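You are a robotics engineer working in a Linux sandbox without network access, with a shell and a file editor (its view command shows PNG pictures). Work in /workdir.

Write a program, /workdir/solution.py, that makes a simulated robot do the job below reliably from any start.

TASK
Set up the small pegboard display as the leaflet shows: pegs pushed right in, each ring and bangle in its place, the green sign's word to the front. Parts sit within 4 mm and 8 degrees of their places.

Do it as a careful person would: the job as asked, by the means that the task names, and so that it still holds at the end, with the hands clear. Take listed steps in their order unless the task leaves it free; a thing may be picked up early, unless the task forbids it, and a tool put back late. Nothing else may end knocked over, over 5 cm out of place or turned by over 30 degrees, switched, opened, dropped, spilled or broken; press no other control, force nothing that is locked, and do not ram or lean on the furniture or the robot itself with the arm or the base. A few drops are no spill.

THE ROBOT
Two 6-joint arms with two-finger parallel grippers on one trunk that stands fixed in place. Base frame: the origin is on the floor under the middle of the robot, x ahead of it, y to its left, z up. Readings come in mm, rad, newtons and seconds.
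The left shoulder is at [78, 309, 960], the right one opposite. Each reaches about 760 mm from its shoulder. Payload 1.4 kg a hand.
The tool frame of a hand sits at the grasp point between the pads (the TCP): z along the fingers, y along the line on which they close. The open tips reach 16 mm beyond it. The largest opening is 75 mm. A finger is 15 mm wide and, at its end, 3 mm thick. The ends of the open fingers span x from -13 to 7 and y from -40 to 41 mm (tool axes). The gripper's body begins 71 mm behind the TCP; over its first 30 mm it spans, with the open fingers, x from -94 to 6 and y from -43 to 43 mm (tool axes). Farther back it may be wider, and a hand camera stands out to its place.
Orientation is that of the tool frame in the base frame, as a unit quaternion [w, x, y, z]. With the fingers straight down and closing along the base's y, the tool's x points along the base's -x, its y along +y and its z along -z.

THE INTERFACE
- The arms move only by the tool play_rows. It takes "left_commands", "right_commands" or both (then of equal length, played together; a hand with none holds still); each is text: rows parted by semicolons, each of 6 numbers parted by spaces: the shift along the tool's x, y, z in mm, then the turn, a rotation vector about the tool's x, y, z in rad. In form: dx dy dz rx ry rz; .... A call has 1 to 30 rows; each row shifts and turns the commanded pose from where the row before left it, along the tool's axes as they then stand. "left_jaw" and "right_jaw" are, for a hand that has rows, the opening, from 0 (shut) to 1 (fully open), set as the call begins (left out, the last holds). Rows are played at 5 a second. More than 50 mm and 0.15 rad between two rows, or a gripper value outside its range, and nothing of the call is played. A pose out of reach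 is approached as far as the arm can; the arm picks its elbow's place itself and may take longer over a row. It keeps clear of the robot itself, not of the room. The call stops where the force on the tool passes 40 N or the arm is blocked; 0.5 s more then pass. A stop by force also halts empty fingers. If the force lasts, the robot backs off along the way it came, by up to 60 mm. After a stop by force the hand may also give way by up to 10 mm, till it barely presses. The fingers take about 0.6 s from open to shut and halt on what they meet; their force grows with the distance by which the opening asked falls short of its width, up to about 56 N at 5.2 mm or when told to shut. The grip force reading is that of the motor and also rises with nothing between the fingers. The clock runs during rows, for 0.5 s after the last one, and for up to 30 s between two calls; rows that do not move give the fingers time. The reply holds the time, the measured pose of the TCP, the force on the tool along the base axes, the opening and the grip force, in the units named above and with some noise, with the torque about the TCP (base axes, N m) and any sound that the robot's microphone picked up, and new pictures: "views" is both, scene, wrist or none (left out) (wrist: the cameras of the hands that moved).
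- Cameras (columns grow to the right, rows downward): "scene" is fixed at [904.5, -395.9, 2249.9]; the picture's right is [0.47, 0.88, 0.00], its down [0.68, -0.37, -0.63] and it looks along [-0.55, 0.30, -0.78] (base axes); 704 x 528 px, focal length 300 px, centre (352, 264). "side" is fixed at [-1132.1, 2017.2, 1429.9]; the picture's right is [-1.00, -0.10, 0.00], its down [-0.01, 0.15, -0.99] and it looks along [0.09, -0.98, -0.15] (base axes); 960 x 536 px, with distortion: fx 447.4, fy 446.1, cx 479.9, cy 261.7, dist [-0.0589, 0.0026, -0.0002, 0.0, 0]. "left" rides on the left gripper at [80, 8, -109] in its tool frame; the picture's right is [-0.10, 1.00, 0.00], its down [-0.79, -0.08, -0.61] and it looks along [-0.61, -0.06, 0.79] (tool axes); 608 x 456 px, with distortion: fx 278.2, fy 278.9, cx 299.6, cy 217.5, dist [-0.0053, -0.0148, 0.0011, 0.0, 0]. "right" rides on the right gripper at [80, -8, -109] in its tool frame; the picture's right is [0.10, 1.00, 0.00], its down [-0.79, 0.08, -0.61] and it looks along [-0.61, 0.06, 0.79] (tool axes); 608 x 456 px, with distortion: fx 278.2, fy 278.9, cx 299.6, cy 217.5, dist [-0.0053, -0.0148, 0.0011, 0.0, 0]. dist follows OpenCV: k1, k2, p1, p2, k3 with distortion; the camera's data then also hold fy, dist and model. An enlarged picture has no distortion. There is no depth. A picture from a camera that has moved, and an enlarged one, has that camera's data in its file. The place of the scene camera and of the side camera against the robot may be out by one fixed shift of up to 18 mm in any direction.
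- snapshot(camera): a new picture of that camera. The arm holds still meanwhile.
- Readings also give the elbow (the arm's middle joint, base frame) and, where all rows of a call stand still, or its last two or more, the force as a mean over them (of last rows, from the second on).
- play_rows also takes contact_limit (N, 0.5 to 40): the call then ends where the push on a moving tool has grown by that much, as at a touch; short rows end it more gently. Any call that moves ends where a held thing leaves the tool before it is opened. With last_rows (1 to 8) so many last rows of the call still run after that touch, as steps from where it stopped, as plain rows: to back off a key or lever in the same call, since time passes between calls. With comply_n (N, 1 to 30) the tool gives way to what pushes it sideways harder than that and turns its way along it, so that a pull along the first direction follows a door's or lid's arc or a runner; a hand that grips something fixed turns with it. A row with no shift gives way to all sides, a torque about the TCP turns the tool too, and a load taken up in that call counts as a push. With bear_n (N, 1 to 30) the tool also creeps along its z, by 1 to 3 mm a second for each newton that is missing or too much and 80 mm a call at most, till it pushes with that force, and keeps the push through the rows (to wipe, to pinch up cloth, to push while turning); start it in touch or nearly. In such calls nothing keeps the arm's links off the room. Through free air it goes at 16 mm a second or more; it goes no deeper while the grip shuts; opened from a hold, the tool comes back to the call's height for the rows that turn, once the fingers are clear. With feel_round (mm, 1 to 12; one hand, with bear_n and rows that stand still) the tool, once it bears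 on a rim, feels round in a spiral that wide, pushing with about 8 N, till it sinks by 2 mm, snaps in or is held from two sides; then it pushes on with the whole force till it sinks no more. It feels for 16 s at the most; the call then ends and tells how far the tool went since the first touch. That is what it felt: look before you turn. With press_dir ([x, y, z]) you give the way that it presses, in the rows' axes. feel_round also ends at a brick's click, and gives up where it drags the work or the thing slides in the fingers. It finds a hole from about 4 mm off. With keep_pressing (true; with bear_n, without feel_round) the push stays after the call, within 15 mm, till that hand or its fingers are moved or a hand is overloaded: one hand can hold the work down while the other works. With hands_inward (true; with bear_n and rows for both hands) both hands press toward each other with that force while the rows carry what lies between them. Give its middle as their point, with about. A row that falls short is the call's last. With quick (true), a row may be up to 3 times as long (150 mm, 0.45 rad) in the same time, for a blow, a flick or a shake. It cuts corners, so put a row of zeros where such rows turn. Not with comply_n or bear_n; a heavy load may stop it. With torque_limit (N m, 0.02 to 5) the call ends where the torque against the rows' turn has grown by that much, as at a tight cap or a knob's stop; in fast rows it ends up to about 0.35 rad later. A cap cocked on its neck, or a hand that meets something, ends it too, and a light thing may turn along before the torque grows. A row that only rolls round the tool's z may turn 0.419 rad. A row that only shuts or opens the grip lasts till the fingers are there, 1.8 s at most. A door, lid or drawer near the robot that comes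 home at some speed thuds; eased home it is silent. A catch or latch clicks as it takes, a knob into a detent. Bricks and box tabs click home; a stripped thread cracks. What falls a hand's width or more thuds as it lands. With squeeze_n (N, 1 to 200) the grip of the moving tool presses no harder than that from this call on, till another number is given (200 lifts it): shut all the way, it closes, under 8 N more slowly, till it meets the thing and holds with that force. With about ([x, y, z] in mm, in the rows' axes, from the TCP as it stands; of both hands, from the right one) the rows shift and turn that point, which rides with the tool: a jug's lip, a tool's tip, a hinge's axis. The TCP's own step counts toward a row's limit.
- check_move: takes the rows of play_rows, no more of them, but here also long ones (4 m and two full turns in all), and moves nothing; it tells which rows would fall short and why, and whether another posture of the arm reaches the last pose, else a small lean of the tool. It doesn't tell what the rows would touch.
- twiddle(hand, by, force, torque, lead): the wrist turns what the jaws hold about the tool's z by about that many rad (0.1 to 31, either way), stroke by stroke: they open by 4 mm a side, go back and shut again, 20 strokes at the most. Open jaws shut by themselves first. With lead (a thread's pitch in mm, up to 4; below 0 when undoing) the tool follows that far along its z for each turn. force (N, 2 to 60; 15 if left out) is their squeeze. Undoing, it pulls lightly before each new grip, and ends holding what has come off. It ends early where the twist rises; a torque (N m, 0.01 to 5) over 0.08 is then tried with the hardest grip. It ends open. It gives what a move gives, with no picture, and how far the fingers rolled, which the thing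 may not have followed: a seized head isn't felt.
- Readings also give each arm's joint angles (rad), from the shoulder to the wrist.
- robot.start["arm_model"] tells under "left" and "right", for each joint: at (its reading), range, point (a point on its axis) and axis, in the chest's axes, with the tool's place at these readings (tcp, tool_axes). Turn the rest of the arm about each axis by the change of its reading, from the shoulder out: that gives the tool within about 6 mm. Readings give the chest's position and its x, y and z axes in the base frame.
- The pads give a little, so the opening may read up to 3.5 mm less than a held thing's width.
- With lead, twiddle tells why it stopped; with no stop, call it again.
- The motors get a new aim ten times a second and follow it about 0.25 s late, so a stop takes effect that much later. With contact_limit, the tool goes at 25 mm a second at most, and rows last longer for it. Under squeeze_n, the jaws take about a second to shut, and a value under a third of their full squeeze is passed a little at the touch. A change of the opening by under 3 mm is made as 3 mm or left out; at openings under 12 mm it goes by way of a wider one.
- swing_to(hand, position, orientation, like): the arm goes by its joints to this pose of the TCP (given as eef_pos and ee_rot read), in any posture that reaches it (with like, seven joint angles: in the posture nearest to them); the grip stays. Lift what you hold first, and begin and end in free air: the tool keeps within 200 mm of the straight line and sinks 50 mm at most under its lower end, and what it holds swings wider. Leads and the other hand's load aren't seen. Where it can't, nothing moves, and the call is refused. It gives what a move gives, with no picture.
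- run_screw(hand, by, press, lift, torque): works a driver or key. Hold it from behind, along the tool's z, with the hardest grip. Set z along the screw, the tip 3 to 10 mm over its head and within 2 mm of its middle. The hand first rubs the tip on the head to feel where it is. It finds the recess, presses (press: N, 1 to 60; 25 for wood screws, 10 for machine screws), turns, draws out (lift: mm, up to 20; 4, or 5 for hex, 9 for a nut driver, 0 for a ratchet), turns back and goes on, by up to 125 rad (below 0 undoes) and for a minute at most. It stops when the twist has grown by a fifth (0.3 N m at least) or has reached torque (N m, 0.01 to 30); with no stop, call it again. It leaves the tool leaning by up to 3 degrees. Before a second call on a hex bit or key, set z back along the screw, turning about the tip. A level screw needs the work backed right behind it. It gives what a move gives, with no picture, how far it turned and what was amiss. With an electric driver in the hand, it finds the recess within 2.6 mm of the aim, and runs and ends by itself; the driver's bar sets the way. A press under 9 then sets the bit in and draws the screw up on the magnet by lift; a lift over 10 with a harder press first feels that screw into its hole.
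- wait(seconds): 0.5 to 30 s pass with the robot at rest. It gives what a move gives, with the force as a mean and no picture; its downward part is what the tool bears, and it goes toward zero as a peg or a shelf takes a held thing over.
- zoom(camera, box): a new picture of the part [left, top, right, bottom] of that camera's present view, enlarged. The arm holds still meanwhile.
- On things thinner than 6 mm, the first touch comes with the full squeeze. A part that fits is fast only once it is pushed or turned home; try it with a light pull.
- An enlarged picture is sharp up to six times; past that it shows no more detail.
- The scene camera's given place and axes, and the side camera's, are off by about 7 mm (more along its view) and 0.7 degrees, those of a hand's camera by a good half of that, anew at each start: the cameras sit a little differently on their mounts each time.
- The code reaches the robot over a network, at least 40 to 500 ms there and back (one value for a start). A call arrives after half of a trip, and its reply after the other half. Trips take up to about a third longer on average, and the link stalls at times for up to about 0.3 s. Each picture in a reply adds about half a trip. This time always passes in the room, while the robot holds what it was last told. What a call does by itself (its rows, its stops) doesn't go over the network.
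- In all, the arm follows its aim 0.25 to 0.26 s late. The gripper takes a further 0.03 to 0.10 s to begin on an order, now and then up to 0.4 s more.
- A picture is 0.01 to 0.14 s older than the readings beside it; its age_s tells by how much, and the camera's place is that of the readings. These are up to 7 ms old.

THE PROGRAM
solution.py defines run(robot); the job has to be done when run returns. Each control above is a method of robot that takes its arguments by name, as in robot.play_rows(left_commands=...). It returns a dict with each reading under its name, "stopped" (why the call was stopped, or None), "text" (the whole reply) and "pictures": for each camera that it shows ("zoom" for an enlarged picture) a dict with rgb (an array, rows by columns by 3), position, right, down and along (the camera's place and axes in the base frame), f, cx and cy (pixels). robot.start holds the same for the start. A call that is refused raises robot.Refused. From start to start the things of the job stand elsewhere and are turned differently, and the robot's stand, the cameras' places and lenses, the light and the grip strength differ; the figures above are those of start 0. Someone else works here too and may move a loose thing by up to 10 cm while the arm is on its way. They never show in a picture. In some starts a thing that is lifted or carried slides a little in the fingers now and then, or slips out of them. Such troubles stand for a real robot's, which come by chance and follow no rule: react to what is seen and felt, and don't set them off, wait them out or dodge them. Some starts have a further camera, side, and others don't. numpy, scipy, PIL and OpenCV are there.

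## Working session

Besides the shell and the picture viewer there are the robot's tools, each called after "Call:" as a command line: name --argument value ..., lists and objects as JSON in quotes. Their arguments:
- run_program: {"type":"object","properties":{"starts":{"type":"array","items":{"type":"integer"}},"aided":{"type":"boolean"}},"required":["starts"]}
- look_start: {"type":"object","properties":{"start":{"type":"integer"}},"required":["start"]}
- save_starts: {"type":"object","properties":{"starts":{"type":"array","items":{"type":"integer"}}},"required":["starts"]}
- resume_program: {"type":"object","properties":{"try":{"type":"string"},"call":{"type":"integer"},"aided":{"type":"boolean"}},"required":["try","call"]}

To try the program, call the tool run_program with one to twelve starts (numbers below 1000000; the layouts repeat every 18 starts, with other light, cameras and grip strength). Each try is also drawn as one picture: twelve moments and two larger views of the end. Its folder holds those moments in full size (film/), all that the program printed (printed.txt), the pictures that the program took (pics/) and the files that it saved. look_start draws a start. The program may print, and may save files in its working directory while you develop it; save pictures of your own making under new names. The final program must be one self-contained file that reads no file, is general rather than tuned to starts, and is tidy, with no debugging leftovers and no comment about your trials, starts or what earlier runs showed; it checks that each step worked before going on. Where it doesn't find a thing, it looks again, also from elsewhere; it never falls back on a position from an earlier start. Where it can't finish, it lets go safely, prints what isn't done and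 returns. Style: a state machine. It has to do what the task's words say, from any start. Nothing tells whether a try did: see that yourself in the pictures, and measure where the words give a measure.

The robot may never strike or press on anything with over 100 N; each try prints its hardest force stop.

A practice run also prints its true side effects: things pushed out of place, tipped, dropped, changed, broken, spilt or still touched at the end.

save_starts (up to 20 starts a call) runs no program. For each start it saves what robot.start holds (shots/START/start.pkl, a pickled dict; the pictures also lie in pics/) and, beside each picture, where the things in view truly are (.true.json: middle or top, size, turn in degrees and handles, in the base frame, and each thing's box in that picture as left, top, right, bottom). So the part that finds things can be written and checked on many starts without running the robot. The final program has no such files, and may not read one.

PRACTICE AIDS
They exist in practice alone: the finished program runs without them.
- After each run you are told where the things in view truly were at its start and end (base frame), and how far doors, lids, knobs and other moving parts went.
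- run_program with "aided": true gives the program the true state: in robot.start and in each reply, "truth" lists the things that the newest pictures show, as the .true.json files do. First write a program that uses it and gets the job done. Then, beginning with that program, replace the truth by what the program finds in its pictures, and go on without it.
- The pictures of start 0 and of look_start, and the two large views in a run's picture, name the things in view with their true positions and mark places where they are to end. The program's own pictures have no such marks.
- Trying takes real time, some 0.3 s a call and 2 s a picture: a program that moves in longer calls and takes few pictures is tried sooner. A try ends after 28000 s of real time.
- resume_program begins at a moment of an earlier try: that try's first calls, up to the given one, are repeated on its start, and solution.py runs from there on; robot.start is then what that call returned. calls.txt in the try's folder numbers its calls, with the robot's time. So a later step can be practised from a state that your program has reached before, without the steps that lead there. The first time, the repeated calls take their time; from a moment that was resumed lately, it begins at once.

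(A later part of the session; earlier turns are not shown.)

```bash
cd /workdir; cat dev/plan.py | head -330
```

```text
from find import *
from collections import Counter
#BEGIN


# ---------------------------------------------------------------- the things on the bench

SEAT = shift(8.25, 0, 106.5)
PEG_HOLES = [(3, 0), (3, 2), (2, 4), (0, 0), (0, 2), (0, 4)]
BANGLE_HOLES = {"orange": (0, 0), "teal": (0, 2), "pink": (0, 4), "purple": (2, 4)}
LYING = turn("y", 90)
SHELF_PLACE = shift(-35.5, 45, -44)
RECESSES = [shift(0, y, 28.5) for y in (36, -36)]
RING_PLACE = shift(z=10.0)
SIGN_PLACE = shift(z=125.8)


def peg_place(hole):
    return pose(p=HOLES[hole]) @ shift(x=-30.5) @ LYING


def bangle_place(colour):
    return pose(p=HOLES[BANGLE_HOLES[colour]]) @ shift(-35.5, 0, -25) @ LYING


class Thing:
    """A part of the kit. It rides on its carrier, which is an arm or another thing, or lies on the bench."""

    def __init__(self, kind, T):
        self.kind, self.carrier, self.local = kind, None, T
        self.shape, self.colour = KINDS[kind][:2]
        self.family = "bangle" if self.shape is BANGLE else kind
        self.grip, self.seen = None, 0
        # The grips that it has been held by, the places that it has lain at, and the tool poses that have missed it.
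        self.tried, self.visited, self.missed = Counter(), [], []

    @property
    def pose(self):
        return self.local if self.carrier is None else self.carrier.pose @ self.local

    @property
    def holder(self):
        return self.carrier if isinstance(self.carrier, Arm) else None

    @property
    def toppled(self):
        return self.kind != "peg" and self.carrier is None and self.pose[2, 2] < 0.7

    @property
    def righting(self):
        """Whether the thing has fallen over, or is held as it was taken up after that."""
        return self.toppled or (self.holder is not None and self.grip in RIGHTING.get(self.family, ()))

    def put(self, T, carrier=None):
        self.carrier, self.local = carrier, T if carrier is None else inv(carrier.pose) @ T

    def held_by(self):
        """The grip as it has been measured."""
        return Grip(inv(self.local), self.grip.opening, self.grip.width, places=self.grip.places)

    def solids(self, T=None):
        T = self.pose if T is None else T
        slices = {"peg": [(0, 7.2, 39), (-35, 9, 4)], "cone": [(-14, 14, 10), (5, 11.6, 9), (19, 6.5, 5)]}
        if self.kind in slices:
            return [Can(T @ shift(z=z), (r, r, h)) for z, r, h in slices[self.kind]]
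        return [(Can if isinstance(self.shape, Turned) else Box)(T, self.shape.half)]

    def screens(self):
        """Solids that follow the thing's outline closely."""
        if self.kind == "cone":
            return [Can(self.pose @ shift(z=z), (r, r, 8)) for z, r in ((-16, 13.5), (0, 8.7), (16, 5.5))]
        if self.kind == "peg":
            return self.solids()
        if isinstance(self.shape, Turned):
            return [Can(self.pose, self.shape.half).bored(self.shape.bore)]
        return [Box(self.pose, self.shape.half - 1)]

    def balls(self, T=None):
        T = self.pose if T is None else T
        return Box(T, self.shape.half).balls(max(self.shape.half.min(), self.shape.half.max() / 7, 9.0))

    def likes(self, step=15):
        """Turns that leave the thing as it is."""
        if isinstance(self.shape, Turned):
            return np.array([turn("z", a) for a in range(0, 360, step)])
        return np.array([FLAT, turn("z", 180)] if self.kind in ("board", "shelf") else [FLAT])


class Clutter:
    """Unknown things beside the mat: a flat-topped mound, steep-sided or sloping, over a mask of the bench."""
    ORIGIN = np.array([100.0, -700.0])
    GRID = ground(100, 1100, -700, 700, 4.0, TABLE)

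    def __init__(self, mask, height, slope):
        inside, outside = (cv2.distanceTransform(np.uint8(m), cv2.DIST_L2, 5) * 4 for m in (mask, ~mask))
        self.away, self.top, self.slope = np.minimum(outside, 1e3) - inside, TABLE + height, np.radians(slope)
        self.low, self.high = np.array([0, -2e3, 0]), np.array([2e3, 2e3, self.top])

    def distance(self, points):
        cell = np.clip(((points[..., :2] - self.ORIGIN) / 4).round().astype(int), 0, np.array(self.away.shape) - 1)
        side = self.away[cell[..., 0], cell[..., 1]] * np.sin(self.slope) + (points[..., 2] - TABLE) * np.cos(self.slope)
        return np.maximum(side, points[..., 2] - self.top)


class Bench:
    """What is known of the work place. The things are listed in the order in which they are mounted."""

    def __init__(self, things, views):
        self.things = things
        self.foot, self.board, self.shelf, self.sign = (self.all(k)[0] for k in ("foot", "board", "shelf", "sign"))
        self.put_in_order()
        self.racked = B = self.board.pose
        self.rack = Box(moved(turn("z", yaw_of(B)), [*apply(B, [0, 0, -100])[:2], TABLE + 20]), (44, 63, 21))
        self.cradle = self.cradle_under([peg.pose for peg in self.all("peg")])
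        mat = votes(matted, Clutter.GRID, views, self.screens()) > 0.3
        for solid in self.solids(clutter=False):
            mat |= solid.distance(Clutter.GRID + 8 * UP) < (22 if solid.half.max() > 60 else 12)
        rest = cv2.morphologyEx(np.uint8(~mat), cv2.MORPH_OPEN, np.ones((4, 4), np.uint8))
        patches = cv2.connectedComponents(cv2.erode(1 - rest, np.ones((3, 3), np.uint8)), connectivity=4)[1]
        bench = patches == patches[tuple(np.int32((self.foot.pose[:2, 3] - Clutter.ORIGIN) / 4))]
        rest = cv2.dilate(np.uint8(bench), np.ones((3, 3), np.uint8)) == 0
        behind = Clutter.GRID[..., 0] > self.foot.pose[0, 3] + 70
        self.clutter = [Clutter(rest, 28, 90), Clutter(rest & behind, 230, 65)]

    def put_in_order(self):
        """The pegs nearest the display go first, before the upper ones hang over them."""
        pegs = sorted(self.all("peg"), key=lambda peg: -peg.pose[:2, 3] @ (1, 0.35))
        cones, rings = (sorted(self.all(kind), key=lambda thing: -thing.pose[1, 3]) for kind in ("cone", "ring"))
        self.things = [self.foot, self.board, *pegs, self.shelf, *cones, *rings, *self.all("bangle"), self.sign]

    @staticmethod
    def cradle_under(pegs):
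        axis = unit(np.median([T[:3, 2] for T in pegs], 0) * [1, 1, 0])
        frame = turn("z", np.degrees(np.arctan2(axis[1], axis[0])))
        places = apply(inv(frame), [T[:3, 3] for T in pegs])
        middle = [np.median(places[:, 0]) - 4, (places[:, 1].min() + places[:, 1].max()) / 2, TABLE + 8]
        return Box(frame @ pose(p=middle), (22, max(np.ptp(places[:, 1]) / 2 + 24, 115), 8))

    def all(self, family):
        return [t for t in self.things if t.family == family]

    def riders(self, thing):
        """The thing with all that rides on it."""
        return [thing] + [r for t in self.things if t.carrier is thing for r in self.riders(t)]

    def solids(self, *without, clutter=True):
        """All obstacles but for some things, their riders and what the hands hold."""
        skip = [r for t in list(without) + [t for t in self.things if t.holder] for r in self.riders(t)]
        found = [s for t in self.things if t not in skip for s in t.solids()]
        return found + [self.rack, self.cradle] + (self.clutter if clutter else [])

    def screens(self, *without, size=60):
        """The robot's platform and the things from some size on, which may hide something from a camera."""
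        return TRUNK[:1] + [s for t in self.things if t not in without and t.shape.half.max() > size for s in t.screens()]


# ---------------------------------------------------------------- ways to hold the things

FINGER = np.array([(6, -71), (6, 16), (-7, 16), (-21, -10), (-40, -34), (-63, -52)], float)


def section(pitch, depth):
    """Of a leaning finger: the height over the TCP and the extent of its cut at a depth above its lowest point."""
    x, _, z = apply(hand(0, pitch), np.insert(FINGER, 1, 0, axis=1)).T
    low = int(np.argmin(z))
    back = np.interp(z[low] + depth, z[low::-1], x[low::-1])
    front = np.interp(z[low] + depth, z[low:], x[low:])
    return z[low] + depth, max(back, x[low] - 16), front


class Grip:
    """A pose of the tool in a thing's frame, the opening to come with, the width to expect, and a cost."""

    def __init__(self, T, opening, width, cost=0.0, picks=True, places=True, squeeze=200):
        self.pose, self.opening, self.width, self.cost = T, opening, width, cost
        self.picks, self.places, self.squeeze = picks, places, squeeze


def pinch(point, heading, pitch, depth):
    """The tool pose whose pads are centred on a point and reach by the depth below it."""
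    height, back, front = section(pitch, depth)
    return pose(p=point) @ turn("z", heading) @ shift(-(back + front) / 2, 0, -height) @ hand(0, pitch)


def slot_depth(pitch):
    """How deep a leaning finger goes into the foot's slot before it comes near the walls."""
    return max(d for d in np.arange(3, 10, 0.25) if np.ptp(section(pitch, d)[1:]) < 15.2)


GRIPS = {
    "foot": [Grip(pinch((8.25, y, 17), h, p, slot_depth(p)), 34, 19.3, 0.6 + abs(p - 30) / 60)
             for y in (-140.3, 140.3) for h in (0, 180) for p in (0, 15, 30, 45, 52)]
    + [Grip(pinch((x, y, 11), h, p, 9), width + 12, width, abs(y) / 200 + abs(p - 30) / 60)
       for x, width in ((-31.8, 61.4), (40.1, 44.8)) for y in (0, -50, 50, -95, 95) for h in (-90, 90) for p in (15, 30, 45)],
    "board": [Grip(shift(0, y * side, 103.5) @ hand(-90 * side, p), 50, 18, (y / 35) ** 2 + abs(p - 45) / 40, side > 0)
              for side in (1, -1)
              for y, p in [(y, p) for y in (0, 12, 24, 36) for p in (30, 40, 48, 55)] + [(24, 62), (36, 62), (46, 69)]],
    "sign": [Grip(pinch((0, y * np.sign(h), 10), h, p, 12), 48, 31.5, abs(y) / 60 + abs(p - 35) / 50)
             for y in (0, -22, -44) for h in (-90, 90) for p in (0, 20, 35, 45, 52)]
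    + [Grip(pinch((0, y, 22 - depth), h, p, depth), 40, 31.5, 4 - depth / 5, places=False)
       for y in (0, -56, 56) for h in (-90, 90) for p in (10, 40) for depth in (2.2, 4.5)],
    "shelf": [Grip(pinch((0, y, 1), -90, p, 6.5), 64, 50, abs(y) / 100 + abs(p - 20) / 60, places=False)
              for y in (0, -45, 45) for p in (-15, 0, 20, 40)]
    + [Grip(pinch((0, y, 4), -90, p, 4), 57, 50, 3.0, places=False) for y in (0, -62, 62) for p in (0, 30)]
    + [Grip(shift(-8, 0, 0) @ hand(h, 90, r) @ shift(z=-8), 34, 17, abs(h) / 50, picks=False)
       for h in (0, -15, 15, -30, 30, -45, 45) for r in (-90, 90)]
    + [Grip(shift(-4, 63, 0) @ hand(h, 90, r) @ shift(z=-10), 34, 17, 1.0, picks=False)
       for h in (-75, -55, -35) for r in (-90, 90)],
    "peg": [Grip(inv(LYING) @ pinch((31.5, 0, 0), h, p, 7), 22, 9.8, abs(p) / 25 + h / 60, places=False)
            for h, p in [(0, p) for p in (-20, -10, 0, 10, 20, 30, 40)] + [(180, 10), (180, 35)]]
    + [Grip(shift(z=-34.5) @ turn("y", a) @ shift(z=-8), 30, 18, abs(a + 22) / 50, picks=False) for a in (-10, -21, -32, -43, -54)],
    "cone": [Grip(pinch((0, 0, -14.5), 0, p, 4.5), 40, 28, abs(abs(p) - 36) / 100) for p in (-42, -39, -36, -30, -20, 15, 30, 44)]
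    + [Grip(pinch((0, 0, z + 3), 0, p, 3), 34, 21 - 0.54 * z, 1.5 + z / 8, places=False, squeeze=20)
       for z, p in ((-6, 44), (-6, 50), (0, 40), (0, 47), (0, 54), (6, 44), (6, 51), (6, 58), (10, 61))],
    "ring": [Grip(pinch((0, 0, 0), 0, p, 3.2), 33, 22.7, (p + 40) / 50) for p in (-40, -38, -35, -31)]
    + [Grip(pinch((0, 0, 0), 0, p, 3.2), 36, 22.7, abs(p - 22) / 40 + max(p - 30, 0) / 10, places=False)
       for p in (-12, 0, 12, 22, 30, 37, 45)],
    "bangle": [Grip(pinch((0, y, 0), 0, p, 5), 22, 6, abs(p - 15) / 50) for y in (-34, 34) for p in (-15, 0, 15, 30, 42)],
}
# The finger tips just in front of a peg's head.
PRESSING = [Grip(shift(z=-14) @ g.pose, g.opening, 0, g.cost) for g in GRIPS["peg"] if g.places]
# For things that have fallen over.
RIGHTING = {
    "sign": [Grip(turn("y", a) @ pinch((0, y, 6), h, p, 10), width + 16, width, abs(p - 20) / 50, places=False)
             for a, width in ((90, 44.6), (180, 31.5), (270, 44.6)) for y in (-50, 50) for h in (-90, 90) for p in (0, 20, 40)],
    "shelf": [Grip(turn("y", 180) @ g.pose, g.opening, g.width, g.cost, places=False) if g.picks else g for g in GRIPS["shelf"]],
    "cone": [Grip(shift(z=-16) @ hand(0, p) @ shift(z=-10), 40, 27.5, places=False) for p in (-69, -63, -57, 64, 70, 76)],
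    "ring": [Grip(hand(0, p) @ shift(z=-12), 36, 22.7, places=False) for p in (-80, -70, 70, 80, 90)],
}
# Round things that are being righted are let go leaning on their rims, by these angles, and then fall upright.
LEANS = {"cone": (-24, -18, 18, 24), "ring": (-48, -38, 38, 48)}
ABOVE = [(0, 0, 24), (0, 0, 58)]
BACK = [(30, 0, 0), (48, 0, 22)]


class Station:
    """Where a thing lies or is to go: its poses, and the shifts by which it leaves them, the nearest first.

    The empty hand leaves by the hovers: each goes back along the fingers, toward the robot, and up.
    A thing that is put in aslant also passes through a tilt."""

    def __init__(self, poses, way, hovers=ABOVE, costs=0.0, tilt=None):
        self.poses, self.way, self.hovers = np.reshape(poses, (-1, 4, 4)), np.array(way, float), hovers
        self.costs, self.tilts = costs + np.zeros(len(self.poses)), [] if tilt is None else [tilt]

    def stops(self, tool):
        """All poses through which a tool passes, its pose at the station first."""
        return np.array([tool, *self.backed(tool)] + [T @ tool for T in [pose(p=d) for d in self.way] + self.tilts])

    def backed(self, tool):
        """Tool poses drawn back from the thing."""
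        poses = np.array([tool] * len(self.hovers))
        for T, (back, near, up) in zip(poses, self.hovers):
            T[..., :3, 3] += [-near, 0, up] - back * T[..., :3, 2]
        return poses


def lying(thing, T=None):
    """The station from which a thing is picked up."""
    T = thing.pose if T is None else T
    if thing.kind == "peg":
        place = np.maximum(T[:3, 3], [-np.inf, -np.inf, TABLE + 9.5])
        return Station(moved(turn("z", np.degrees(np.arctan2(T[1, 2], T[0, 2]))) @ LYING, place), [20 * UP, 55 * UP])
    if thing.kind == "board":
        return Station(T @ thing.likes(), [42 * UP, 52 * UP], [(0, 0, 34), (0, 10, 50)])
    return Station(T @ thing.likes(), [20 * UP, 60 * UP])


def resting(thing, T):
    """The station at which a thing is set down at T."""
    station = lying(thing, T)
    if not thing.righting or thing.kind not in LEANS:
        return station
    rims = [(shift(np.sign(a) * thing.shape.r[0], 0, thing.shape.z[0]), a) for a in LEANS[thing.kind]]
    return Station([station.poses @ rim @ turn("y", a) @ inv(rim) for rim, a in rims], station.way)


def side_of(T):
    """1 if the display at T is turned so that the left arm reaches along its top, -1 if the right arm does."""
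    return 1 if yaw_of(T) > -14 else -1


def destination(thing, T, board):
    """The station of a thing's place T in a display whose board has the given pose."""
    front, up = -board[:3, 0], board[:3, 2]
    if thing.kind == "board":
        tilt = T @ shift(z=-82) @ turn("x", -3 * side_of(T)) @ turn("y", -10) @ shift(z=117) @ inv(T)
        return Station(T, [38 * up, 50 * up + 25 * front], [(0, 0, 32), (10, 20, 42)], tilt=tilt)
    if thing.kind == "sign":
        tilt = T @ shift(z=-4) @ turn("y", -13) @ shift(z=22) @ inv(T)
        return Station(T, [20 * up, 28 * up + 20 * front], [(0, 0, 20), (10, 6, 30)], tilt=tilt)
    poses, costs = T @ thing.likes(5 if thing.holder else 15), 0.0
    if thing.kind == "ring":
        # The ring comes from the middle of the shelf, where no peg hides the cone from the camera.
        inward = board[:3, 1] * np.sign((SHELF_PLACE - inv(board) @ T)[1, 3])
        return Station(poses, [25 * up, 26 * up + 32 * front + 22 * inward], BACK)
    if thing.family == "bangle":
        # A peg droops in its hole, and so does what hangs on it.
        poses = shift(*T[:3, 3] - UP) @ pose(rot(-0.05 * board[:3, 1])) @ shift(*-T[:3, 3]) @ poses
        poses = np.vstack([poses, poses @ turn("x", 180)])
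    if thing.kind == "shelf":
        # A level hand is hard to come by, so the shelf may come down with its front edge a little higher.
        tilts, edge = np.array([0, 3, 6]), pose(board[:3, :3], T[:3, 3] - 25 * front)
        poses, costs = np.vstack([edge @ turn("y", a) @ inv(edge) @ poses for a in tilts]), np.repeat(tilts / 10, 2)
    way = {"peg": [(22, 0), (36, 14)], "shelf": [(0, 14), (14, 45)], "cone": [(0, 9), (32, 11)],
           "bangle": [(0, 9), (52, 10)]}[thing.family]
    return Station(poses, [a * front + b * up for a, b in way], BACK, costs)


def source(bench, thing):
    """The station from which a thing is taken, and the grips for that."""
    if thing.toppled:
        return lying(thing), RIGHTING[thing.family]
    if thing.carrier is None:
        return lying(thing), [g for g in GRIPS[thing.family] if g.picks]
    # The pads level a shelf that droops.
    T = pose(bench.board.pose[:3, :3], thing.pose[:3, 3] + UP) if thing.kind == "shelf" else thing.pose
    return destination(thing, T, bench.board.pose), [g for g in GRIPS[thing.family] if g.places]


def stretch(q):
    """Cost of a nearly straight elbow, with which small moves turn out badly."""
    return 5 * np.maximum(1.05 - q[..., 2], 0) + 1.2 * np.maximum(1.35 - q[..., 2], 0)


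def rate(arm, grips, station, solids, ease=0.0):
    """Cost of each grip (rows) at each pose of a station (columns); infinite where it cannot be used.

    With an ease of 1 no margins are left."""
    tools = station.poses[None] @ np.array([g.pose for g in grips])[:, None]
```

```bash
cd /workdir; cat dev/core.py
```

```text
import cv2
import numpy as np
from scipy.optimize import least_squares
from scipy.spatial.transform import Rotation

TABLE = 740.0
UP = np.array([0.0, 0.0, 1.0])
CORNERS = np.array([(x, y, z) for x in (-1, 1) for y in (-1, 1) for z in (-1, 1)], float)


# ---------------------------------------------------------------- geometry

def pose(R=None, p=None):
    T = np.eye(4)
    if R is not None:
        T[:3, :3] = R
    if p is not None:
        T[:3, 3] = p
    return T


def shift(x=0.0, y=0.0, z=0.0):
    return pose(p=[x, y, z])


def rot(vector):
    return cv2.Rodrigues(np.asarray(vector, float))[0]


def log(R):
    return Rotation.from_matrix(R).as_rotvec()


def turn(axis, degrees):
    return pose(rot(np.eye(3)["xyz".index(axis)] * np.radians(degrees)))


def inv(T):
    return np.linalg.inv(T)


def apply(T, points):
    return np.asarray(points, float) @ T[:3, :3].T + T[:3, 3]


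def moved(T, by):
    """The pose T shifted along the base axes."""
    return pose(p=by) @ T


def unit(v):
    return v / np.maximum(np.linalg.norm(v, axis=-1, keepdims=True), 1e-9)


def wrap(angle):
    return (angle + np.pi) % (2 * np.pi) - np.pi


def yaw_of(T):
    return np.degrees(np.arctan2(T[1, 0], T[0, 0]))


def angle_between(a, b):
    return np.degrees(np.arccos(np.clip(unit(a) @ unit(b), -1, 1)))


def differ(A, B, distance, degrees):
    """Whether two poses are farther apart than a distance or an angle."""
    return np.linalg.norm((A - B)[:3, 3]) > distance or np.linalg.norm(log(A[:3, :3].T @ B[:3, :3])) > np.radians(degrees)


def hand(heading, pitch, roll=0.0):
    """Tool orientation: fingers leaning by pitch from straight down toward the heading."""
    return turn("z", heading) @ turn("y", 180 - pitch) @ turn("z", roll)


def between(A, B, step=4.0, angle=0.03):
    """Poses on the straight way from A (left out) to B."""
    w, d = log(A[:3, :3].T @ B[:3, :3]), B[:3, 3] - A[:3, 3]
    n = max(1, int(np.ceil(max(np.linalg.norm(d) / step, np.linalg.norm(w) / angle))))
    return [pose(A[:3, :3] @ rot(w * k / n), A[:3, 3] + d * k / n) for k in range(1, n + 1)]


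# ---------------------------------------------------------------- kinematics

JOINTS = [0, 1, 3, 4, 5, 6]
LOW = np.array([-2.5, -1.535, 0.30, -1.535, 0.035, -2.059])
HIGH = np.array([2.5, 2.059, 3.054, 1.535, 3.106, 2.059])
SHOULDER, UPPER, FOREARM, CRANK, WRIST, REACH, OFFSET = 20.0, 264.0, 252.2, 0.2402, 74.0, 166.4, 44.0


def chain(base, q):
    """Joint points, joint axes and tool pose for joint angles q (..., 6) of an arm with this base pose."""
    q = np.asarray(q, float)
    c, s = np.cos(q[..., :1]), np.sin(q[..., :1])
    out, side = np.concatenate([c, s, 0 * c], -1), np.concatenate([-s, c, 0 * c], -1)

    def lean(a):
        return out * np.sin(a)[..., None] + UP * np.cos(a)[..., None]

    a = q[..., 1] + q[..., 2] + q[..., 3]
    shoulder = SHOULDER * out
    elbow = shoulder + UPPER * lean(q[..., 1])
    knuckle = elbow + FOREARM * lean(q[..., 1] + q[..., 2] - CRANK)
    z1, x1 = lean(a), lean(a + np.pi / 2)
    wrist = knuckle + WRIST * z1
    c, s = np.sin(q[..., 4:5]), -np.cos(q[..., 4:5])
    y1, z = side * c + z1 * s, z1 * c - side * s
    c, s = np.cos(q[..., 5:]), np.sin(q[..., 5:])
    x, y = x1 * c + y1 * s, y1 * c - x1 * s
    T = np.zeros(q.shape[:-1] + (4, 4))
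    T[..., :3, :] = np.stack([x, y, z, wrist + REACH * z + OFFSET * x], -1)
    T[..., 3, 3] = 1
    points = np.stack([0 * out, shoulder, elbow, knuckle, wrist, wrist], -2)
    return apply(base, points), np.stack([UP + 0 * out, side, side, side, x1, z], -2) @ base[:3, :3].T, base @ T


def forward(base, q):
    return chain(base, q)[2]


def jacobian(base, q, point=None):
    points, axes, T = chain(base, q)
    point = T[:3, 3] if point is None else point
    return np.vstack([np.cross(axes, point - points).T, axes.T])


def inverse(base, T):
    """Joint angles for tool poses T (..., 4, 4); out of reach they break the elbow's limit."""
    T = inv(base) @ T
    x, z = T[..., :3, 0], T[..., :3, 2]
    w = T[..., :3, 3] - REACH * z - OFFSET * x
    q0 = np.arctan2(w[..., 1], w[..., 0])
    out = np.stack([np.cos(q0), np.sin(q0), 0 * q0], -1)
    side = np.cross(UP, out)
    b = np.arcsin(np.clip(-(z * side).sum(-1), -1, 1))
    a = np.arctan2((z * out).sum(-1), z[..., 2])
    z1 = out * np.sin(a)[..., None] + UP * np.cos(a)[..., None]
    y1 = side * np.cos(b)[..., None] + z1 * np.sin(b)[..., None]
    q5 = np.arctan2((x * y1).sum(-1), (x * np.cross(side, z1)).sum(-1))
    k = w - WRIST * z1
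    r, h = (k * out).sum(-1) - SHOULDER, k[..., 2]
    bend = np.arccos(np.clip((r * r + h * h - UPPER ** 2 - FOREARM ** 2) / (2 * UPPER * FOREARM), -1, 1))
    q1 = np.arctan2(r, h) - np.arctan2(FOREARM * np.sin(bend), UPPER + FOREARM * np.cos(bend))
    return np.stack([q0, q1, bend + CRANK, wrap(a - q1 - bend - CRANK), b + np.pi / 2, q5], -1)


def slack(q):
    """Distance in rad from the nearest joint limit; the stretched elbow counts as one."""
    return np.minimum(q - LOW - [0, 0, 0.15, 0, 0.1, 0], HIGH - q - [0, 0, 0, 0, 0.1, 0]).min(-1)


def gravity(base, q):
    """Torque (N m) of the arm's own weight on each joint."""
    points, axes, T = chain(base, q)
    tool = T[..., :3, 3] - 30 * T[..., :3, 0] - 100 * T[..., :3, 2]
    middles = [(points[..., i, :] + points[..., i + 1, :]) / 2 for i in range(1, 5)] + [tool]
    torque = np.zeros(np.shape(q))
    for last, (mass, middle) in enumerate(zip((1.2, 1.0, 0.45, 0.4, 0.7), middles), 1):
        arm = np.cross(middle[..., None, :] - points, -9.81e-3 * mass * UP)
        torque += (arm * axes).sum(-1) * (np.arange(6) <= last)
    return torque


# ---------------------------------------------------------------- collision model

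FIN = np.array([(x, 0.9 * r - 2, z, r) for x, z, r in (
    (-3, 12, 4), (2, 12, 4), (-8, 3, 5), (1, 3, 5), (-14, -9, 6), (0, -9, 6), (-22, -22, 7), (-2, -22, 7), (-33, -30, 9),
    (-3, -37, 9), (-48, -42, 10), (-27, -55, 11), (-5, -55, 11), (-82, -67, 12), (-65, -55, 12))]
    + [(-89, 4, -66, 6), (-89, 20, -66, 6)])
PALM = np.array([(x, y, -82, 13) for x in (-82, -58, -32, -7) for y in (-31, 0, 31)]
                + [(-44, 0, -115, 32), (-44, 0, -150, 32), (-44, 0, -180, 32), (-82, 0, -102, 15),
                   (20, 0, -105, 13), (55, 0, -115, 13), (96, 0, -126, 24)], float)


def hand_balls(gap):
    """Spheres (x, y, z, radius) in the tool frame that stand for the gripper and its camera."""
    fin = FIN + [0, gap / 2, 0, 0]
    return np.vstack([fin * [1, -1, 1, 1], fin, PALM])


def arm_balls(base, q, balls):
    """Centres (..., n, 3) and radii of the arm's spheres together with the tool's spheres."""
    points, axes, T = chain(base, q)
    shoulder, elbow, knuckle, wrist = (points[..., i, :] for i in (1, 2, 3, 4))
    links = ([shoulder + (elbow - shoulder) * t for t in (0.1, 0.4, 0.7, 1.0)]
             + [elbow + (knuckle - elbow) * t for t in (0.25, 0.5, 0.75, 1.0)]
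             + [wrist - 62 * axes[..., 4, :], (wrist + knuckle) / 2 - 45 * axes[..., 4, :]])
    tool = balls[:, :3] @ np.swapaxes(T[..., :3, :3], -1, -2) + T[..., None, :3, 3]
    return np.concatenate([np.stack(links, -2), tool], -2), np.r_[[45] * 4, [40] * 4, 42, 30, balls[:, 3]]


class Box:
    """A solid box, given by the pose of its middle and its half size."""

    def __init__(self, T, half):
        self.pose, self.half = T, np.array(half, float)
        span = np.abs(T[:3, :3]) @ self.half
        self.low, self.high = T[:3, 3] - span, T[:3, 3] + span

    def beyond(self, local):
        return np.abs(local) - self.half

    def distance(self, points):
        d = np.moveaxis(self.beyond((points - self.pose[:3, 3]) @ self.pose[:3, :3]), -1, 0).copy()
        return np.linalg.norm(np.maximum(d, 0), axis=0) + np.minimum(d.max(0), 0)

    def balls(self, radius):
        """Spheres that fill the solid."""
        radius = min(radius, max(self.half))
        ticks = [np.linspace(-1, 1, int(np.ceil(max(h - radius, 0) * 1.6 / radius)) + 1) * max(h - radius, 0)
                 for h in self.half]
        grid = apply(self.pose, np.stack(np.meshgrid(*ticks), -1).reshape(-1, 3))
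        return np.c_[grid, np.full(len(grid), radius)][self.distance(grid) < 0]

    def crossing(self, eye, points):
        """Where the lines from the eye (0) to the points (1) enter and leave the box."""
        start = apply(inv(self.pose), eye)
        way = apply(inv(self.pose), points) - start
        way = np.where(np.abs(way) < 1e-9, 1e-9, way)
        a, b = (-self.half - start) / way, (self.half - start) / way
        return np.maximum(np.minimum(a, b).max(1), 0), np.minimum(np.maximum(a, b).min(1), 0.995)

    def hides(self, eye, points):
        """Which points have the solid between them and the eye."""
        return np.less(*self.crossing(eye, points))


class Can(Box):
    """A cylinder about z, which may have a bore."""
    bore = -np.inf

    def bored(self, radius):
        self.bore = radius
        return self

    def beyond(self, local):
        r = np.hypot(local[..., 0], local[..., 1])
        return np.stack([np.maximum(r - self.half[0], self.bore - r), np.abs(local[..., 2]) - self.half[2]], -1)

    def hides(self, eye, points):
        hit = super().hides(eye, points)
        if hit.any():
            along = np.linspace(*self.crossing(eye, points[hit]), 24)[..., None]
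            hit[hit] = (self.distance(eye + along * (points[hit] - eye)) < 0).any(0)
        return hit


def distances(centres, radii, solids):
    """Least distance of spheres (..., n) from each of the solids (..., k); far ones count as 30 mm away."""
    flat = centres.reshape(-1, len(radii), 3)
    low, high = flat.min(0) - radii[:, None] - 30, flat.max(0) + radii[:, None] + 30
    found = np.full(centres.shape[:-2] + (len(solids),), 30.0)
    for k, solid in enumerate(solids):
        near = np.all((solid.high > low) & (solid.low < high), 1)
        if near.any():
            found[..., k] = (solid.distance(centres[..., near, :]) - radii[near]).min(-1)
    return found


def least_distance(centres, radii, solids):
    return distances(centres, radii, solids).min(-1, initial=30.0)


TRUNK = [Box(shift(0, 0, 830), (162, 520, 28)), Box(shift(-60, 0, 1200), (55, 70, 330)),
         Box(shift(60, 300, 900), (50, 50, 65)), Box(shift(60, -300, 900), (50, 50, 65))]


# ---------------------------------------------------------------- one arm

class Trouble(Exception):
    """A step could not be done as planned."""


BAND = np.array([3.0, 12.5, 6.0, 11.0, 7.5, 5.5]) / 1000
STIFFNESS = np.array([80.0, 80.0, 80.0, 10.0, 10.0, 10.0])
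SWEEP = np.array([1.0, 1.0, 1.0, 0.7, 0.5, 0.3])


class Arm:
    """One arm. Poses given to it and taken from it are true ones: readings plus the calibrated errors."""

    def __init__(self, robot, name):
        self.robot, self.name = robot, name
        self.sign = 1 if name == "left" else -1
        self.base = self.stand = shift(60.0, 300.0 * self.sign, round(robot.start["chest position"][2]))
        self.offset, self.play, self.flex = np.zeros(6), np.zeros(6), np.zeros(6)
        self.bias, self.way = np.zeros(6), np.zeros(6)
        self.other, self.read, self.grey = None, None, np.zeros(3)
        self.load, self.forces, self.routes, self.synchronous = np.zeros((0, 4)), {}, 0, True
        self.update(robot.start)
        self.command = forward(self.stand, self.read)
        picture = robot.start["pictures"][name]
        self.mount = inv(self.command) @ camera_pose(picture)

    def update(self, reply):
        q = np.array(reply[self.name + "_joint angles"])[JOINTS]
        if self.name == "left":
            q = q * [-1, 1, 1, 1, -1, -1] + [0, 0, 0, 0, np.pi, 0]
        w, x, y, z = reply[self.name + "_ee_rot"]
        T = forward(self.stand, q)
        miss = np.r_[reply[self.name + "_eef_pos"] - T[:3, 3],
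                     log(Rotation.from_quat([x, y, z, w]).as_matrix() @ T[:3, :3].T)]
        weight = np.array([10, 10, 10, 1500, 1500, 1500.0])
        rows = np.vstack([jacobian(self.stand, q) * weight[:, None], np.eye(6) * 2500])
        q = q + np.linalg.lstsq(rows, np.r_[miss * weight, np.zeros(6)], rcond=None)[0]
        if self.read is not None:
            self.way = np.clip(self.way + (q - self.read) / 0.003, -1, 1)
        self.read = q
        self.gap = reply[self.name + "_finger_gap"]
        self.force = np.array(reply.get(self.name + "_mean force", reply[self.name + "_force"]))

    def effort(self, q):
        """Joint torques (N m) for the forces that the tool is to exert: (point of the tool, force) by name."""
        points, axes, T = chain(self.base, q)
        torque = np.zeros(np.shape(q))
        for point, force in self.forces.values():
            torque += (np.cross((T[..., :3, :3] @ point + T[..., :3, 3])[..., None, :] - points, force) * axes).sum(-1)
        return torque / 1000

    def strain(self, q, way, effort=None):
        """The side of its backlash that each joint lies on, and the torque on it."""
        torque = gravity(self.base, q) - (self.effort(q) if effort is None else effort)
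        return np.clip(torque / [0.1, 0.1, 0.1, 0.03, 0.03, 0.03] - way, -1, 1), torque

    def error(self, q, way, effort=None):
        side, torque = self.strain(q, way, effort)
        return self.offset + self.play * side + self.flex * torque

    def aim(self, read):
        """The command under which the joints stay at these readings."""
        return read + self.bias + self.effort(read) / STIFFNESS

    @property
    def lag(self):
        """How far the command lies beyond what holds the joints where they are."""
        return inverse(self.stand, self.command) - self.aim(self.read)

    @property
    def q(self):
        return self.read + self.error(self.read, self.way)

    @property
    def pose(self):
        return forward(self.base, self.q)

    def to_read(self, q, way=0.0):
        return q - self.error(q, way)

    def solve(self, T):
        return inverse(self.base, T)

    def room(self, q):
        """How far true joint angles q are from the limits, which hold for the readings."""
        return slack(self.to_read(q))

    def clearances(self, q, solids, gap=None, load=None):
        """Distances (mm) of the arm and what it holds from the table, the trunk, its own shoulder and each solid."""
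        balls = hand_balls(self.gap if gap is None else gap)
        centres, radii = arm_balls(self.base, q, np.vstack([balls, self.load if load is None else load]))
        table, others = (centres[..., 2] - radii).min(-1) - TABLE + 3, distances(centres, radii, solids)
        centres, radii = arm_balls(self.stand, self.to_read(q), balls)
        own = np.linalg.norm(centres[..., 10:, None, :] - centres[..., None, :2, :], axis=-1) - radii[10:, None] - radii[:2]
        robot = [table, least_distance(centres[..., 4:, :], radii[4:] + 14 * (radii[4:] > 35), TRUNK), own.min((-1, -2))]
        return np.concatenate([np.stack(robot, -1), others], -1)

    def clearance(self, q, solids, gap=None, load=None):
        return self.clearances(q, solids, gap, load).min(-1)

    def apart(self, q, gap=None, load=None, other=None):
        """Least distance from the other arm."""
        load = self.load if load is None else load
        mine, r = arm_balls(self.base, q, np.vstack([hand_balls(self.gap if gap is None else gap), load]))
        o = self.other
        theirs, s = arm_balls(o.base, o.q if other is None else other, np.vstack([hand_balls(o.gap), o.load]))
        square = (mine ** 2).sum(-1)[..., None] + (theirs ** 2).sum(-1) - 2 * mine @ theirs.T
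        return (np.sqrt(np.maximum(square, 0)) - r[:, None] - s).min((-1, -2))

    def route(self, goal, solids, margin=18.0, upright=None):
        """A free way through joint space to the goal, as a list of corners."""
        start = self.q

        def free(q):
            return np.c_[self.clearances(q, solids), self.apart(q) - 15]

        ends = np.array([start, goal])
        near = free(ends) - 2
        if upright is not None:
            least_upright = min(0.9, (forward(self.base, ends)[:, 2, :3] @ upright).min() - 0.05)

        def advance(a, b):
            """The farthest free point on the straight way from a to b."""
            line = np.linspace(a, b, int(np.abs(b - a).max() / 0.025) + 2)
            for first in range(1, len(line), 24):
                q = line[first:first + 24]
                need = np.minimum(margin, (near + 60 * np.abs(q[:, None] - ends).max(-1, keepdims=True)).min(1))
                barred = np.any(free(q) < need, 1)
                if upright is not None:
                    barred |= forward(self.base, q)[:, 2, :3] @ upright < least_upright
                if barred.any():
                    return line[max(first + barred.argmax() - 3, 0)]
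            return b

        def grow(tree, aim):
            way = min(tree, key=lambda w: np.linalg.norm((w[-1] - aim) * SWEEP))
            tree.append(way + [advance(way[-1], aim)])
            return tree[-1]

        def shortened(way):
            """Leaves out the corners that are not needed."""
            if len(way) < 3:
                return way
            k = next(k for k in range(len(way) - 1, 0, -1) if k == 1 or advance(way[0], way[k]) is way[k])
            return way[:1] + shortened(way[k:])

        if advance(start, goal) is goal:
            return [goal]
        random = np.random.default_rng(self.routes)
        trees, self.routes = [[[start]], [[goal]]], self.routes + 1
        for spread in np.geomspace(0.15, 1.0, 24):
            vias = start + (goal - start) * random.uniform(0, 1, (60, 1)) + random.normal(0, spread, (60, 6))
            shifted = np.tile(forward(self.base, ends), (30, 1, 1))
            shifted[:, :3, 3] += random.normal((-50, 0, 120), 150, (60, 3)) * (spread + 0.15)
            vias = random.permutation(np.vstack([vias, self.solve(shifted)]))
            vias = vias[(self.room(vias) > 0.05) & (free(vias).min(1) > margin + 2)]
            for k, via in enumerate(vias[:30]):
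                out = grow(trees[k % 2], via)
                back = grow(trees[1 - k % 2], out[-1])
                if back[-1] is out[-1]:
                    way = (out + back[-2::-1])[::1 - 2 * (k % 2)]
                    halves = [q for a, b in zip(way, way[1:]) for q in (a, (a + b) / 2)]
                    return shortened(halves + [goal])[1:]
            margin = max(margin - 0.5, 10.0)
        raise Trouble("no free way for the %s arm" % self.name)

    def rows(self, commands):
        """Text rows that take the commanded pose through the given commanded joint angles."""
        text, self.played = [], [self.command]
        for T in forward(self.stand, np.clip(commands, LOW + 0.004, HIGH - 0.004)):
            step = inv(self.command) @ T
            row = np.r_[step[:3, 3].round(3), log(step[:3, :3]).round(6)]
            self.command = self.command @ pose(rot(row[3:]), row[:3])
            self.played.append(self.command)
            text.append(" ".join("%.6f" % v for v in row))
        return "; ".join(text)

    def spaced(self, commands, step, start=None):
        """Commanded joint angles, evenly spaced so that no row is longer than the step."""
        path = [inverse(self.stand, self.command) if start is None else start]
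        for q in commands:
            path += list(np.linspace(path[-1], q, int(np.abs(q - path[-1]).max() / 0.01) + 2)[1:])
        path = np.array(path)
        T = forward(self.stand, path)
        travel = np.linalg.norm(np.diff(T[:, :3, 3], axis=0), axis=1) / step
        swing = np.linalg.norm(np.diff(T[:, :3, :3], axis=0), axis=(1, 2)) / np.sqrt(2) / 0.12
        length = np.r_[0, np.cumsum(np.maximum(np.maximum(travel, swing), np.abs(np.diff(path, axis=0)).max(1) / 0.15))]
        n = max(1, int(np.ceil(length[-1])))
        ticks = np.arange(1, n + 1, dtype=float)
        if n > 2:
            ticks = np.r_[0.4, ticks[:-1], n - 0.5, n - 0.15, n]
        return np.stack([np.interp(ticks * length[-1] / n, length, path[:, j]) for j in range(6)], -1)

    def primed(self, commands, step):
        """Like spaced, but the first command, which takes up the slack of the joints, gets rows of its own."""
        return np.vstack([self.spaced(commands[:1], 20.0), self.spaced(commands, step, commands[0])])

    def send(self, commands, **options):
        """Plays commanded joint angles; tells whether all of them ran."""
        if "jaw" in options:
            options[self.name + "_jaw"] = float(np.clip(options.pop("jaw") / 75.0, 0, 1))
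        for first in range(0, len(commands), 30):
            options[self.name + "_commands"] = self.rows(commands[first:first + 30])
            try:
                reply = self.robot.play_rows(**options)
            except self.robot.Refused as refusal:
                self.command = self.played[0]
                raise Trouble("the %s arm refuses: %s" % (self.name, refusal))
            if not self.take(reply):
                return False
        return True

    def take(self, reply):
        self.update(reply)
        self.other.update(reply)
        self.reply = reply
        if reply["stopped"] or "reach" in reply["text"]:
            self.command, self.synchronous = forward(self.stand, self.read), False
            return False
        return True

    def synchronise(self):
        """After a stop the robot's commanded pose is known only roughly; this sets it to the one that is noted."""
        x, y, z, w = Rotation.from_matrix(self.command[:3, :3]).as_quat()
        try:
            reply = self.robot.swing_to(hand=self.name, position=self.command[:3, 3].tolist(), orientation=[w, x, y, z],
                                        like=self.reply[self.name + "_joint angles"])
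        except self.robot.Refused:
            return
        self.synchronous = self.take(reply)

    def lead(self, path):
        """Commands for the start and the end of each step of a path: each joint is led in the way that it goes."""
        way, last, commands = self.way.copy(), self.q, []
        for q in path:
            way = np.clip(way + (q - last) / 0.003, -1, 1)
            commands += [self.aim(self.to_read(end, way)) + BAND * way for end in (last, q)]
            last = q
        return commands, way

    def follow(self, path, step=35.0, learn=0.5, **options):
        """Moves through true joint angles; tells whether it got to the end without a stop."""
        dense = [self.q]
        for q in path:
            dense += list(np.linspace(dense[-1], q, int(np.abs(q - dense[-1]).max() / 0.03) + 2)[1:])
        commands, way = self.lead(dense[1:])
        before = self.read
        if not self.send(self.primed(commands, step), **options):
            return False
        sure = (np.abs(way) == 1) & (np.abs(self.read - before) > 0.01)
        self.bias += np.where(sure, learn * (self.lag - BAND * way), 0)
        self.way = np.where(sure, way, self.way)
        return True

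    def line(self, goal, step=20.0, **options):
        """Moves the tool straight to a pose."""
        path = self.solve(np.array(between(self.pose, goal, 8.0, 0.05)))
        if self.room(path).min() < min(-0.02, self.room(self.q) - 0.02):
            raise Trouble("the %s arm does not reach" % self.name)
        return self.follow(path, step, **options)

    def go(self, goal, solids, step=40.0, **options):
        """Moves by a free way to a pose or to true joint angles."""
        goal = self.solve(goal) if np.ndim(goal) == 2 else np.asarray(goal, float)
        if self.room(goal) < -0.02:
            raise Trouble("the %s arm does not reach" % self.name)
        self.escape(solids)
        if not self.follow(self.route(goal, solids, **options), step) or self.short_of(forward(self.base, goal)):
            raise Trouble("the %s arm was held up on its way" % self.name)
        if not self.synchronous and self.clearance(self.q, solids) > 15:
            self.synchronise()

    def short_of(self, goal):
        return np.linalg.norm(self.pose[:3, 3] - goal[:3, 3]) > 28

    def escape(self, solids):
        """Steps straight away from what the arm is touching or nearly touching."""
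        for _ in range(4):
            T = self.pose
            ways = unit(np.array([UP, -T[:3, 2], UP - T[:3, 2], (-1, 0, 0), (-1, 0, 1), (0, 1, 1), (0, -1, 1), (1, 0, 1)]))
            q = self.solve(np.array([[moved(T, d * way) for d in (0, 5, 10, 16)] for way in ways]))
            free = np.minimum(self.clearance(q, solids), 12) - 100 * (self.room(q) < min(0, self.room(self.q)) - 0.01)
            k = int(free.sum(1).argmax())
            if free[k, 0] > 3 or free[k, -1] < free[k, 0] + 2 or not self.line(moved(T, 16 * ways[k]), 8.0):
                return

    def rest(self, rows=0, **options):
        """Takes the lead off all joints, so that friction holds the arm where it is, and waits for some rows."""
        return self.send(list(self.spaced([self.aim(self.read)], 10.0)) + [self.aim(self.read)] * rows, **options)

    def settle(self, goal, point=(0, 0, 0), tolerance=0.7, lever=40.0, weights=None, tries=14):
        """Nudges single joints until a point of the tool is where the goal pose has it."""
        scale = np.diag([1, 1, 1, lever, lever, lever])
        if weights is not None:
            scale[:3, :3] = weights
        extra, misses = np.full(6, -0.002), []
        for _ in range(tries):
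            T = self.pose
            here = apply(T, point)
            miss = scale @ np.r_[apply(goal, point) - here, log(goal[:3, :3] @ T[:3, :3].T)]
            misses.append(np.linalg.norm(miss))
            if misses[-1] < tolerance or (len(misses) > 4 and min(misses[-4:]) > max(0.8 * misses[-5], 2.0)):
                break
            rows = scale @ jacobian(self.base, self.q, here)
            choices = []
            for mask in SUBSETS:
                step = np.zeros(6)
                step[mask] = np.linalg.lstsq(rows[:, mask], miss, rcond=None)[0]
                noise = (0.0012 * np.linalg.norm(rows[:, mask])) ** 2
                choices.append((np.sum((miss - rows @ step) ** 2) + 0.5 * noise + 1e3 * step @ step, step))
            step = min(choices, key=lambda c: c[0])[1]
            way, before = np.sign(step), self.read
            backlash = self.error(before, np.where(way == 0, self.way, way)) - self.error(before, self.way)
            commands = [self.aim(before + part - backlash) + way * (BAND + extra) for part in (0, step)]
            if not self.send(self.primed(commands, 10.0)):
                return np.inf
            went = (self.read - before) * way
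            short = np.abs(step - backlash) - went
            extra += np.where(way != 0, np.clip(np.where(went < 0.0005, 0.002, 0.5 * short), -0.002, 0.003), 0)
            self.bias += np.where((way != 0) & (went > 0.001), 0.25 * (self.lag - BAND * way), 0)
        else:
            T = self.pose
            miss = scale @ np.r_[apply(goal, point) - apply(T, point), log(goal[:3, :3] @ T[:3, :3].T)]
        return np.linalg.norm(miss)

    def grip(self, gap, squeeze=200, rows=5):
        """Sets the fingers while the arm stands still."""
        self.rest(rows, jaw=gap, squeeze_n=squeeze)


SUBSETS = [np.array([bool(n >> j & 1) for j in range(6)]) for n in range(1, 64)]


def camera_pose(picture):
    axes = np.array([picture["right"], picture["down"], picture["along"]]).T
    return pose(Rotation.from_matrix(axes).as_matrix(), picture["position"])
```

```bash
cd /workdir; sed -n 330,372p dev/plan.py; grep -n "^CONE\|^RING\|^SHELF\|^BANGLE\|^PEG\|^HOLES\|^RINGED" -A2 dev/see.py | head -60; cat tmp/fin.py; cat tmp/fin2.py; cat tmp/dryA.txt | cut -c1-200
```

```text
    tools = station.poses[None] @ np.array([g.pose for g in grips])[:, None]
    costs = np.full(tools.shape[:2], np.inf)
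    index = np.argwhere(arm.room(arm.solve(tools)) > 0.03 * (1 - ease))
    if not len(index):
        return costs
    tools = tools[tuple(index.T)]
    stops = station.stops(tools)
    q = arm.solve(stops)
    room = arm.room(q).min(0) + 0.035 * ease
    screens = TRUNK[:1] + [solid for solid in solids if type(solid) is Box and solid.half.max() > 115]
    blind = hidden((stops[1] @ arm.mount)[:, :3, 3], station.poses[index[:, 1], :3, 3] + [-15, 0, 8], screens)
    good = (room > 0.02) & (np.abs(q - q[0]).max((0, 2)) < 0.75)
    for opening in {g.opening for g in grips}:
        alike = np.flatnonzero(good & (np.array([g.opening for g in grips])[index[:, 0]] == opening))
        for chosen in (alike[k:k + 120] for k in range(0, len(alike), 120)):
            free = arm.clearance(q[:, chosen], solids, opening, np.zeros((0, 4))) + 2.5 * ease
            tight = 2.5 / np.maximum(free[0] + 1.5, 0.1) + 4 / np.maximum(free[1:].min(0) + 1.5, 0.1)
            cost = 0.08 / room[chosen] + tight + 0.15 * np.abs(q[0, chosen, 5]) + stretch(q[0, chosen]) + blind[chosen]
            costs[tuple(index[chosen].T)] = np.where(free.min(0) > 0.5, cost, np.inf)
    return costs + station.costs + np.array([g.cost for g in grips])[:, None]


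# ---------------------------------------------------------------- from hand to hand

def ball_gap(a, r, b, s):
    """Least distance between two sets of spheres (..., n, 3)."""
    square = (a ** 2).sum(-1)[..., None] + (b ** 2).sum(-1)[..., None, :] - 2 * a @ np.swapaxes(b, -1, -2)
    return (np.sqrt(np.maximum(square, 0)) - r[:, None] - s).min((-1, -2))


def hands_gap(gap, other_gap, other):
    """Least distance between two hands with these openings; other is the second one's pose in the first one's frame."""
    a, b = hand_balls(gap), hand_balls(other_gap)
    return ball_gap(a[:, :3], a[:, 3], apply(other, b[:, :3]), b[:, 3])


def easy_postures(arm):
    """Joint angles with much room that have the tool over the middle of the bench."""
    q = np.random.default_rng(0).uniform(LOW + 0.25, HIGH - 0.25, (600000, 6)) * [0.6, 1, 1, 1, 1, 1]
    p = np.vstack([forward(arm.base, part)[:, :3, 3].copy() for part in np.split(q, 60)])
    q = q[np.all((p > [250, -170, 860]) & (p < [480, 170, 1080]), 1)]
    return q[arm.room(q) > 0.2]

81:HOLES = {(row, column): np.array([0.0, 90.0 - 45 * column, 82.5 - 45 * row]) for row in range(4) for column in range(5)}
82-FOOT = Block((125, 300, 34), [((8.25, 0, 17), (9.4, 130.7, 28))], spacing=5.0)
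83-BOARD = Block((18, 260, 235), bores=[(h, 0, 5.0, 10) for h in HOLES.values()], spacing=4.0)
84:SHELF = Block((50, 140, 17), [((0, y, -8.5), (30, 7.7, 7)) for y in (-45, 45)],
85-              [((0, y, 8.5), 2, 15.8, 4) for y in (-36, 36)], 3.0)
86-SIGN = Block((31.5, 140, 44.6), [((0, 0, -22.3), (9.8, 80, 14))], spacing=3.0)
87:PEG = Turned([(6.3, -39), (9, -36), (9, -32), (7, -30.2), (7, 21.3), (4.9, 21.5), (4.9, 37.4), (3.6, 38.8)], 0, (0, 1, 2))
88:CONE = Turned([(12.5, -24), (13.9, -22.6), (13.9, -13.5), (4.35, 22), (1.2, 24)], 0, (0,))
89:RING = Turned([(10.6, -4.5), (11.4, -2.2), (11.4, 2.2), (10.6, 4.5)], 9.0, (3, 0))
90:RINGED = Turned([(12.5, -24), (13.9, -22.6), (13.9, -13.5), (8.8, 5.4), (10.6, 5.5), (11.4, 7.8), (11.4, 12.2), (10.6, 14.5),
91-                 (9, 14.55), (6.35, 14.6), (4.35, 22), (1.2, 24)], 0, (0, 4, 7, 8))
92:BANGLE = Turned([(34.45, -8), (36.15, -4.3), (37.25, -1.2), (37.25, 1.2), (36.15, 4.3), (34.45, 8)], 31.65, (0, 5))
93-
94-
"last true offsets of all mounted things in the board's frame"
from tru import *
import glob
for f in sorted(glob.glob('/workdir/runs/%s*'%sys.argv[1])):
    last={}
    for e in pickle.load(open(f+'/log.pkl','rb')):
        truth=e['r'].get('truth')
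        if not truth: continue
        ft=[t for t in truth if t['name']=='display foot']; b=[t for t in truth if t['name']=='small pegboard']
        if ft and b: yaw=ft[0]['yaw']; B=pose(p=b[0]['centre'])@turn('z',(yaw+180)%180-90)
        elif not last: continue
        for t in truth:
            if t['name'] in places() and 'centre' in t:
                p=apply(inv(B),t['centre']); d=p-places()[t['name']]; k=np.linalg.norm(d,axis=1).argmin()
                if np.linalg.norm(d[k])<15: last[t['name'],k]=(d[k],t.get('tilt'),(t['yaw']-yaw+90)%180-90,e['n'])
    print(f.split('/')[-1],len(last),' '.join('%s%d:%.1f/%s'%(n.split()[-1][:3],k,np.linalg.norm(d),('%d'%y if n.split()[-1] in('bangle','sign') else '')+('t%s'%t if 'peg' not in n and 'bang' not in n else '')) for (n,k),(d,t,y,c) in sorted(last.items())))
"last true offsets (vectors) in the board's frame; statistics"
from tru import *
import glob,collections
S=collections.defaultdict(list)
for pat in sys.argv[1:]:
  for f in sorted(glob.glob('/workdir/runs/%s*'%pat)):
    last={}; bt=None
    if not glob.glob(f+'/log.pkl'): continue
    for e in pickle.load(open(f+'/log.pkl','rb')):
        truth=e['r'].get('truth')
        if not truth: continue
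        ft=[t for t in truth if t['name']=='display foot']; b=[t for t in truth if t['name']=='small pegboard']
        if ft and b:
            yaw=ft[0]['yaw']; B=pose(p=b[0]['centre'])@turn('z',(yaw+180)%180-90); bt=b[0].get('tilt'); rel=apply(inv(B),ft[0]['centre'])
        elif not last: continue
        for t in truth:
            if t['name'] in places() and 'centre' in t:
                p=apply(inv(B),t['centre']); d=p-places()[t['name']]; k=np.linalg.norm(d,axis=1).argmin()
                if np.linalg.norm(d[k])<9: last[t['name'],k]=d[k]
    if ('wide band ring',1) not in last or ('wide band ring',0) not in last: continue
    for k,d in last.items(): S[k].append(d)
    S['foot',0].append(rel)
    print(f[-12:],bt,*[last[k] for k in (('ring shelf',0),('ring cone',0),('ring cone',1),('wide band ring',0),('wide band ring',1))])
for k in sorted(S): print(k,len(S[k]),np.mean(S[k],0),np.std(S[k],0))
print(places())
```

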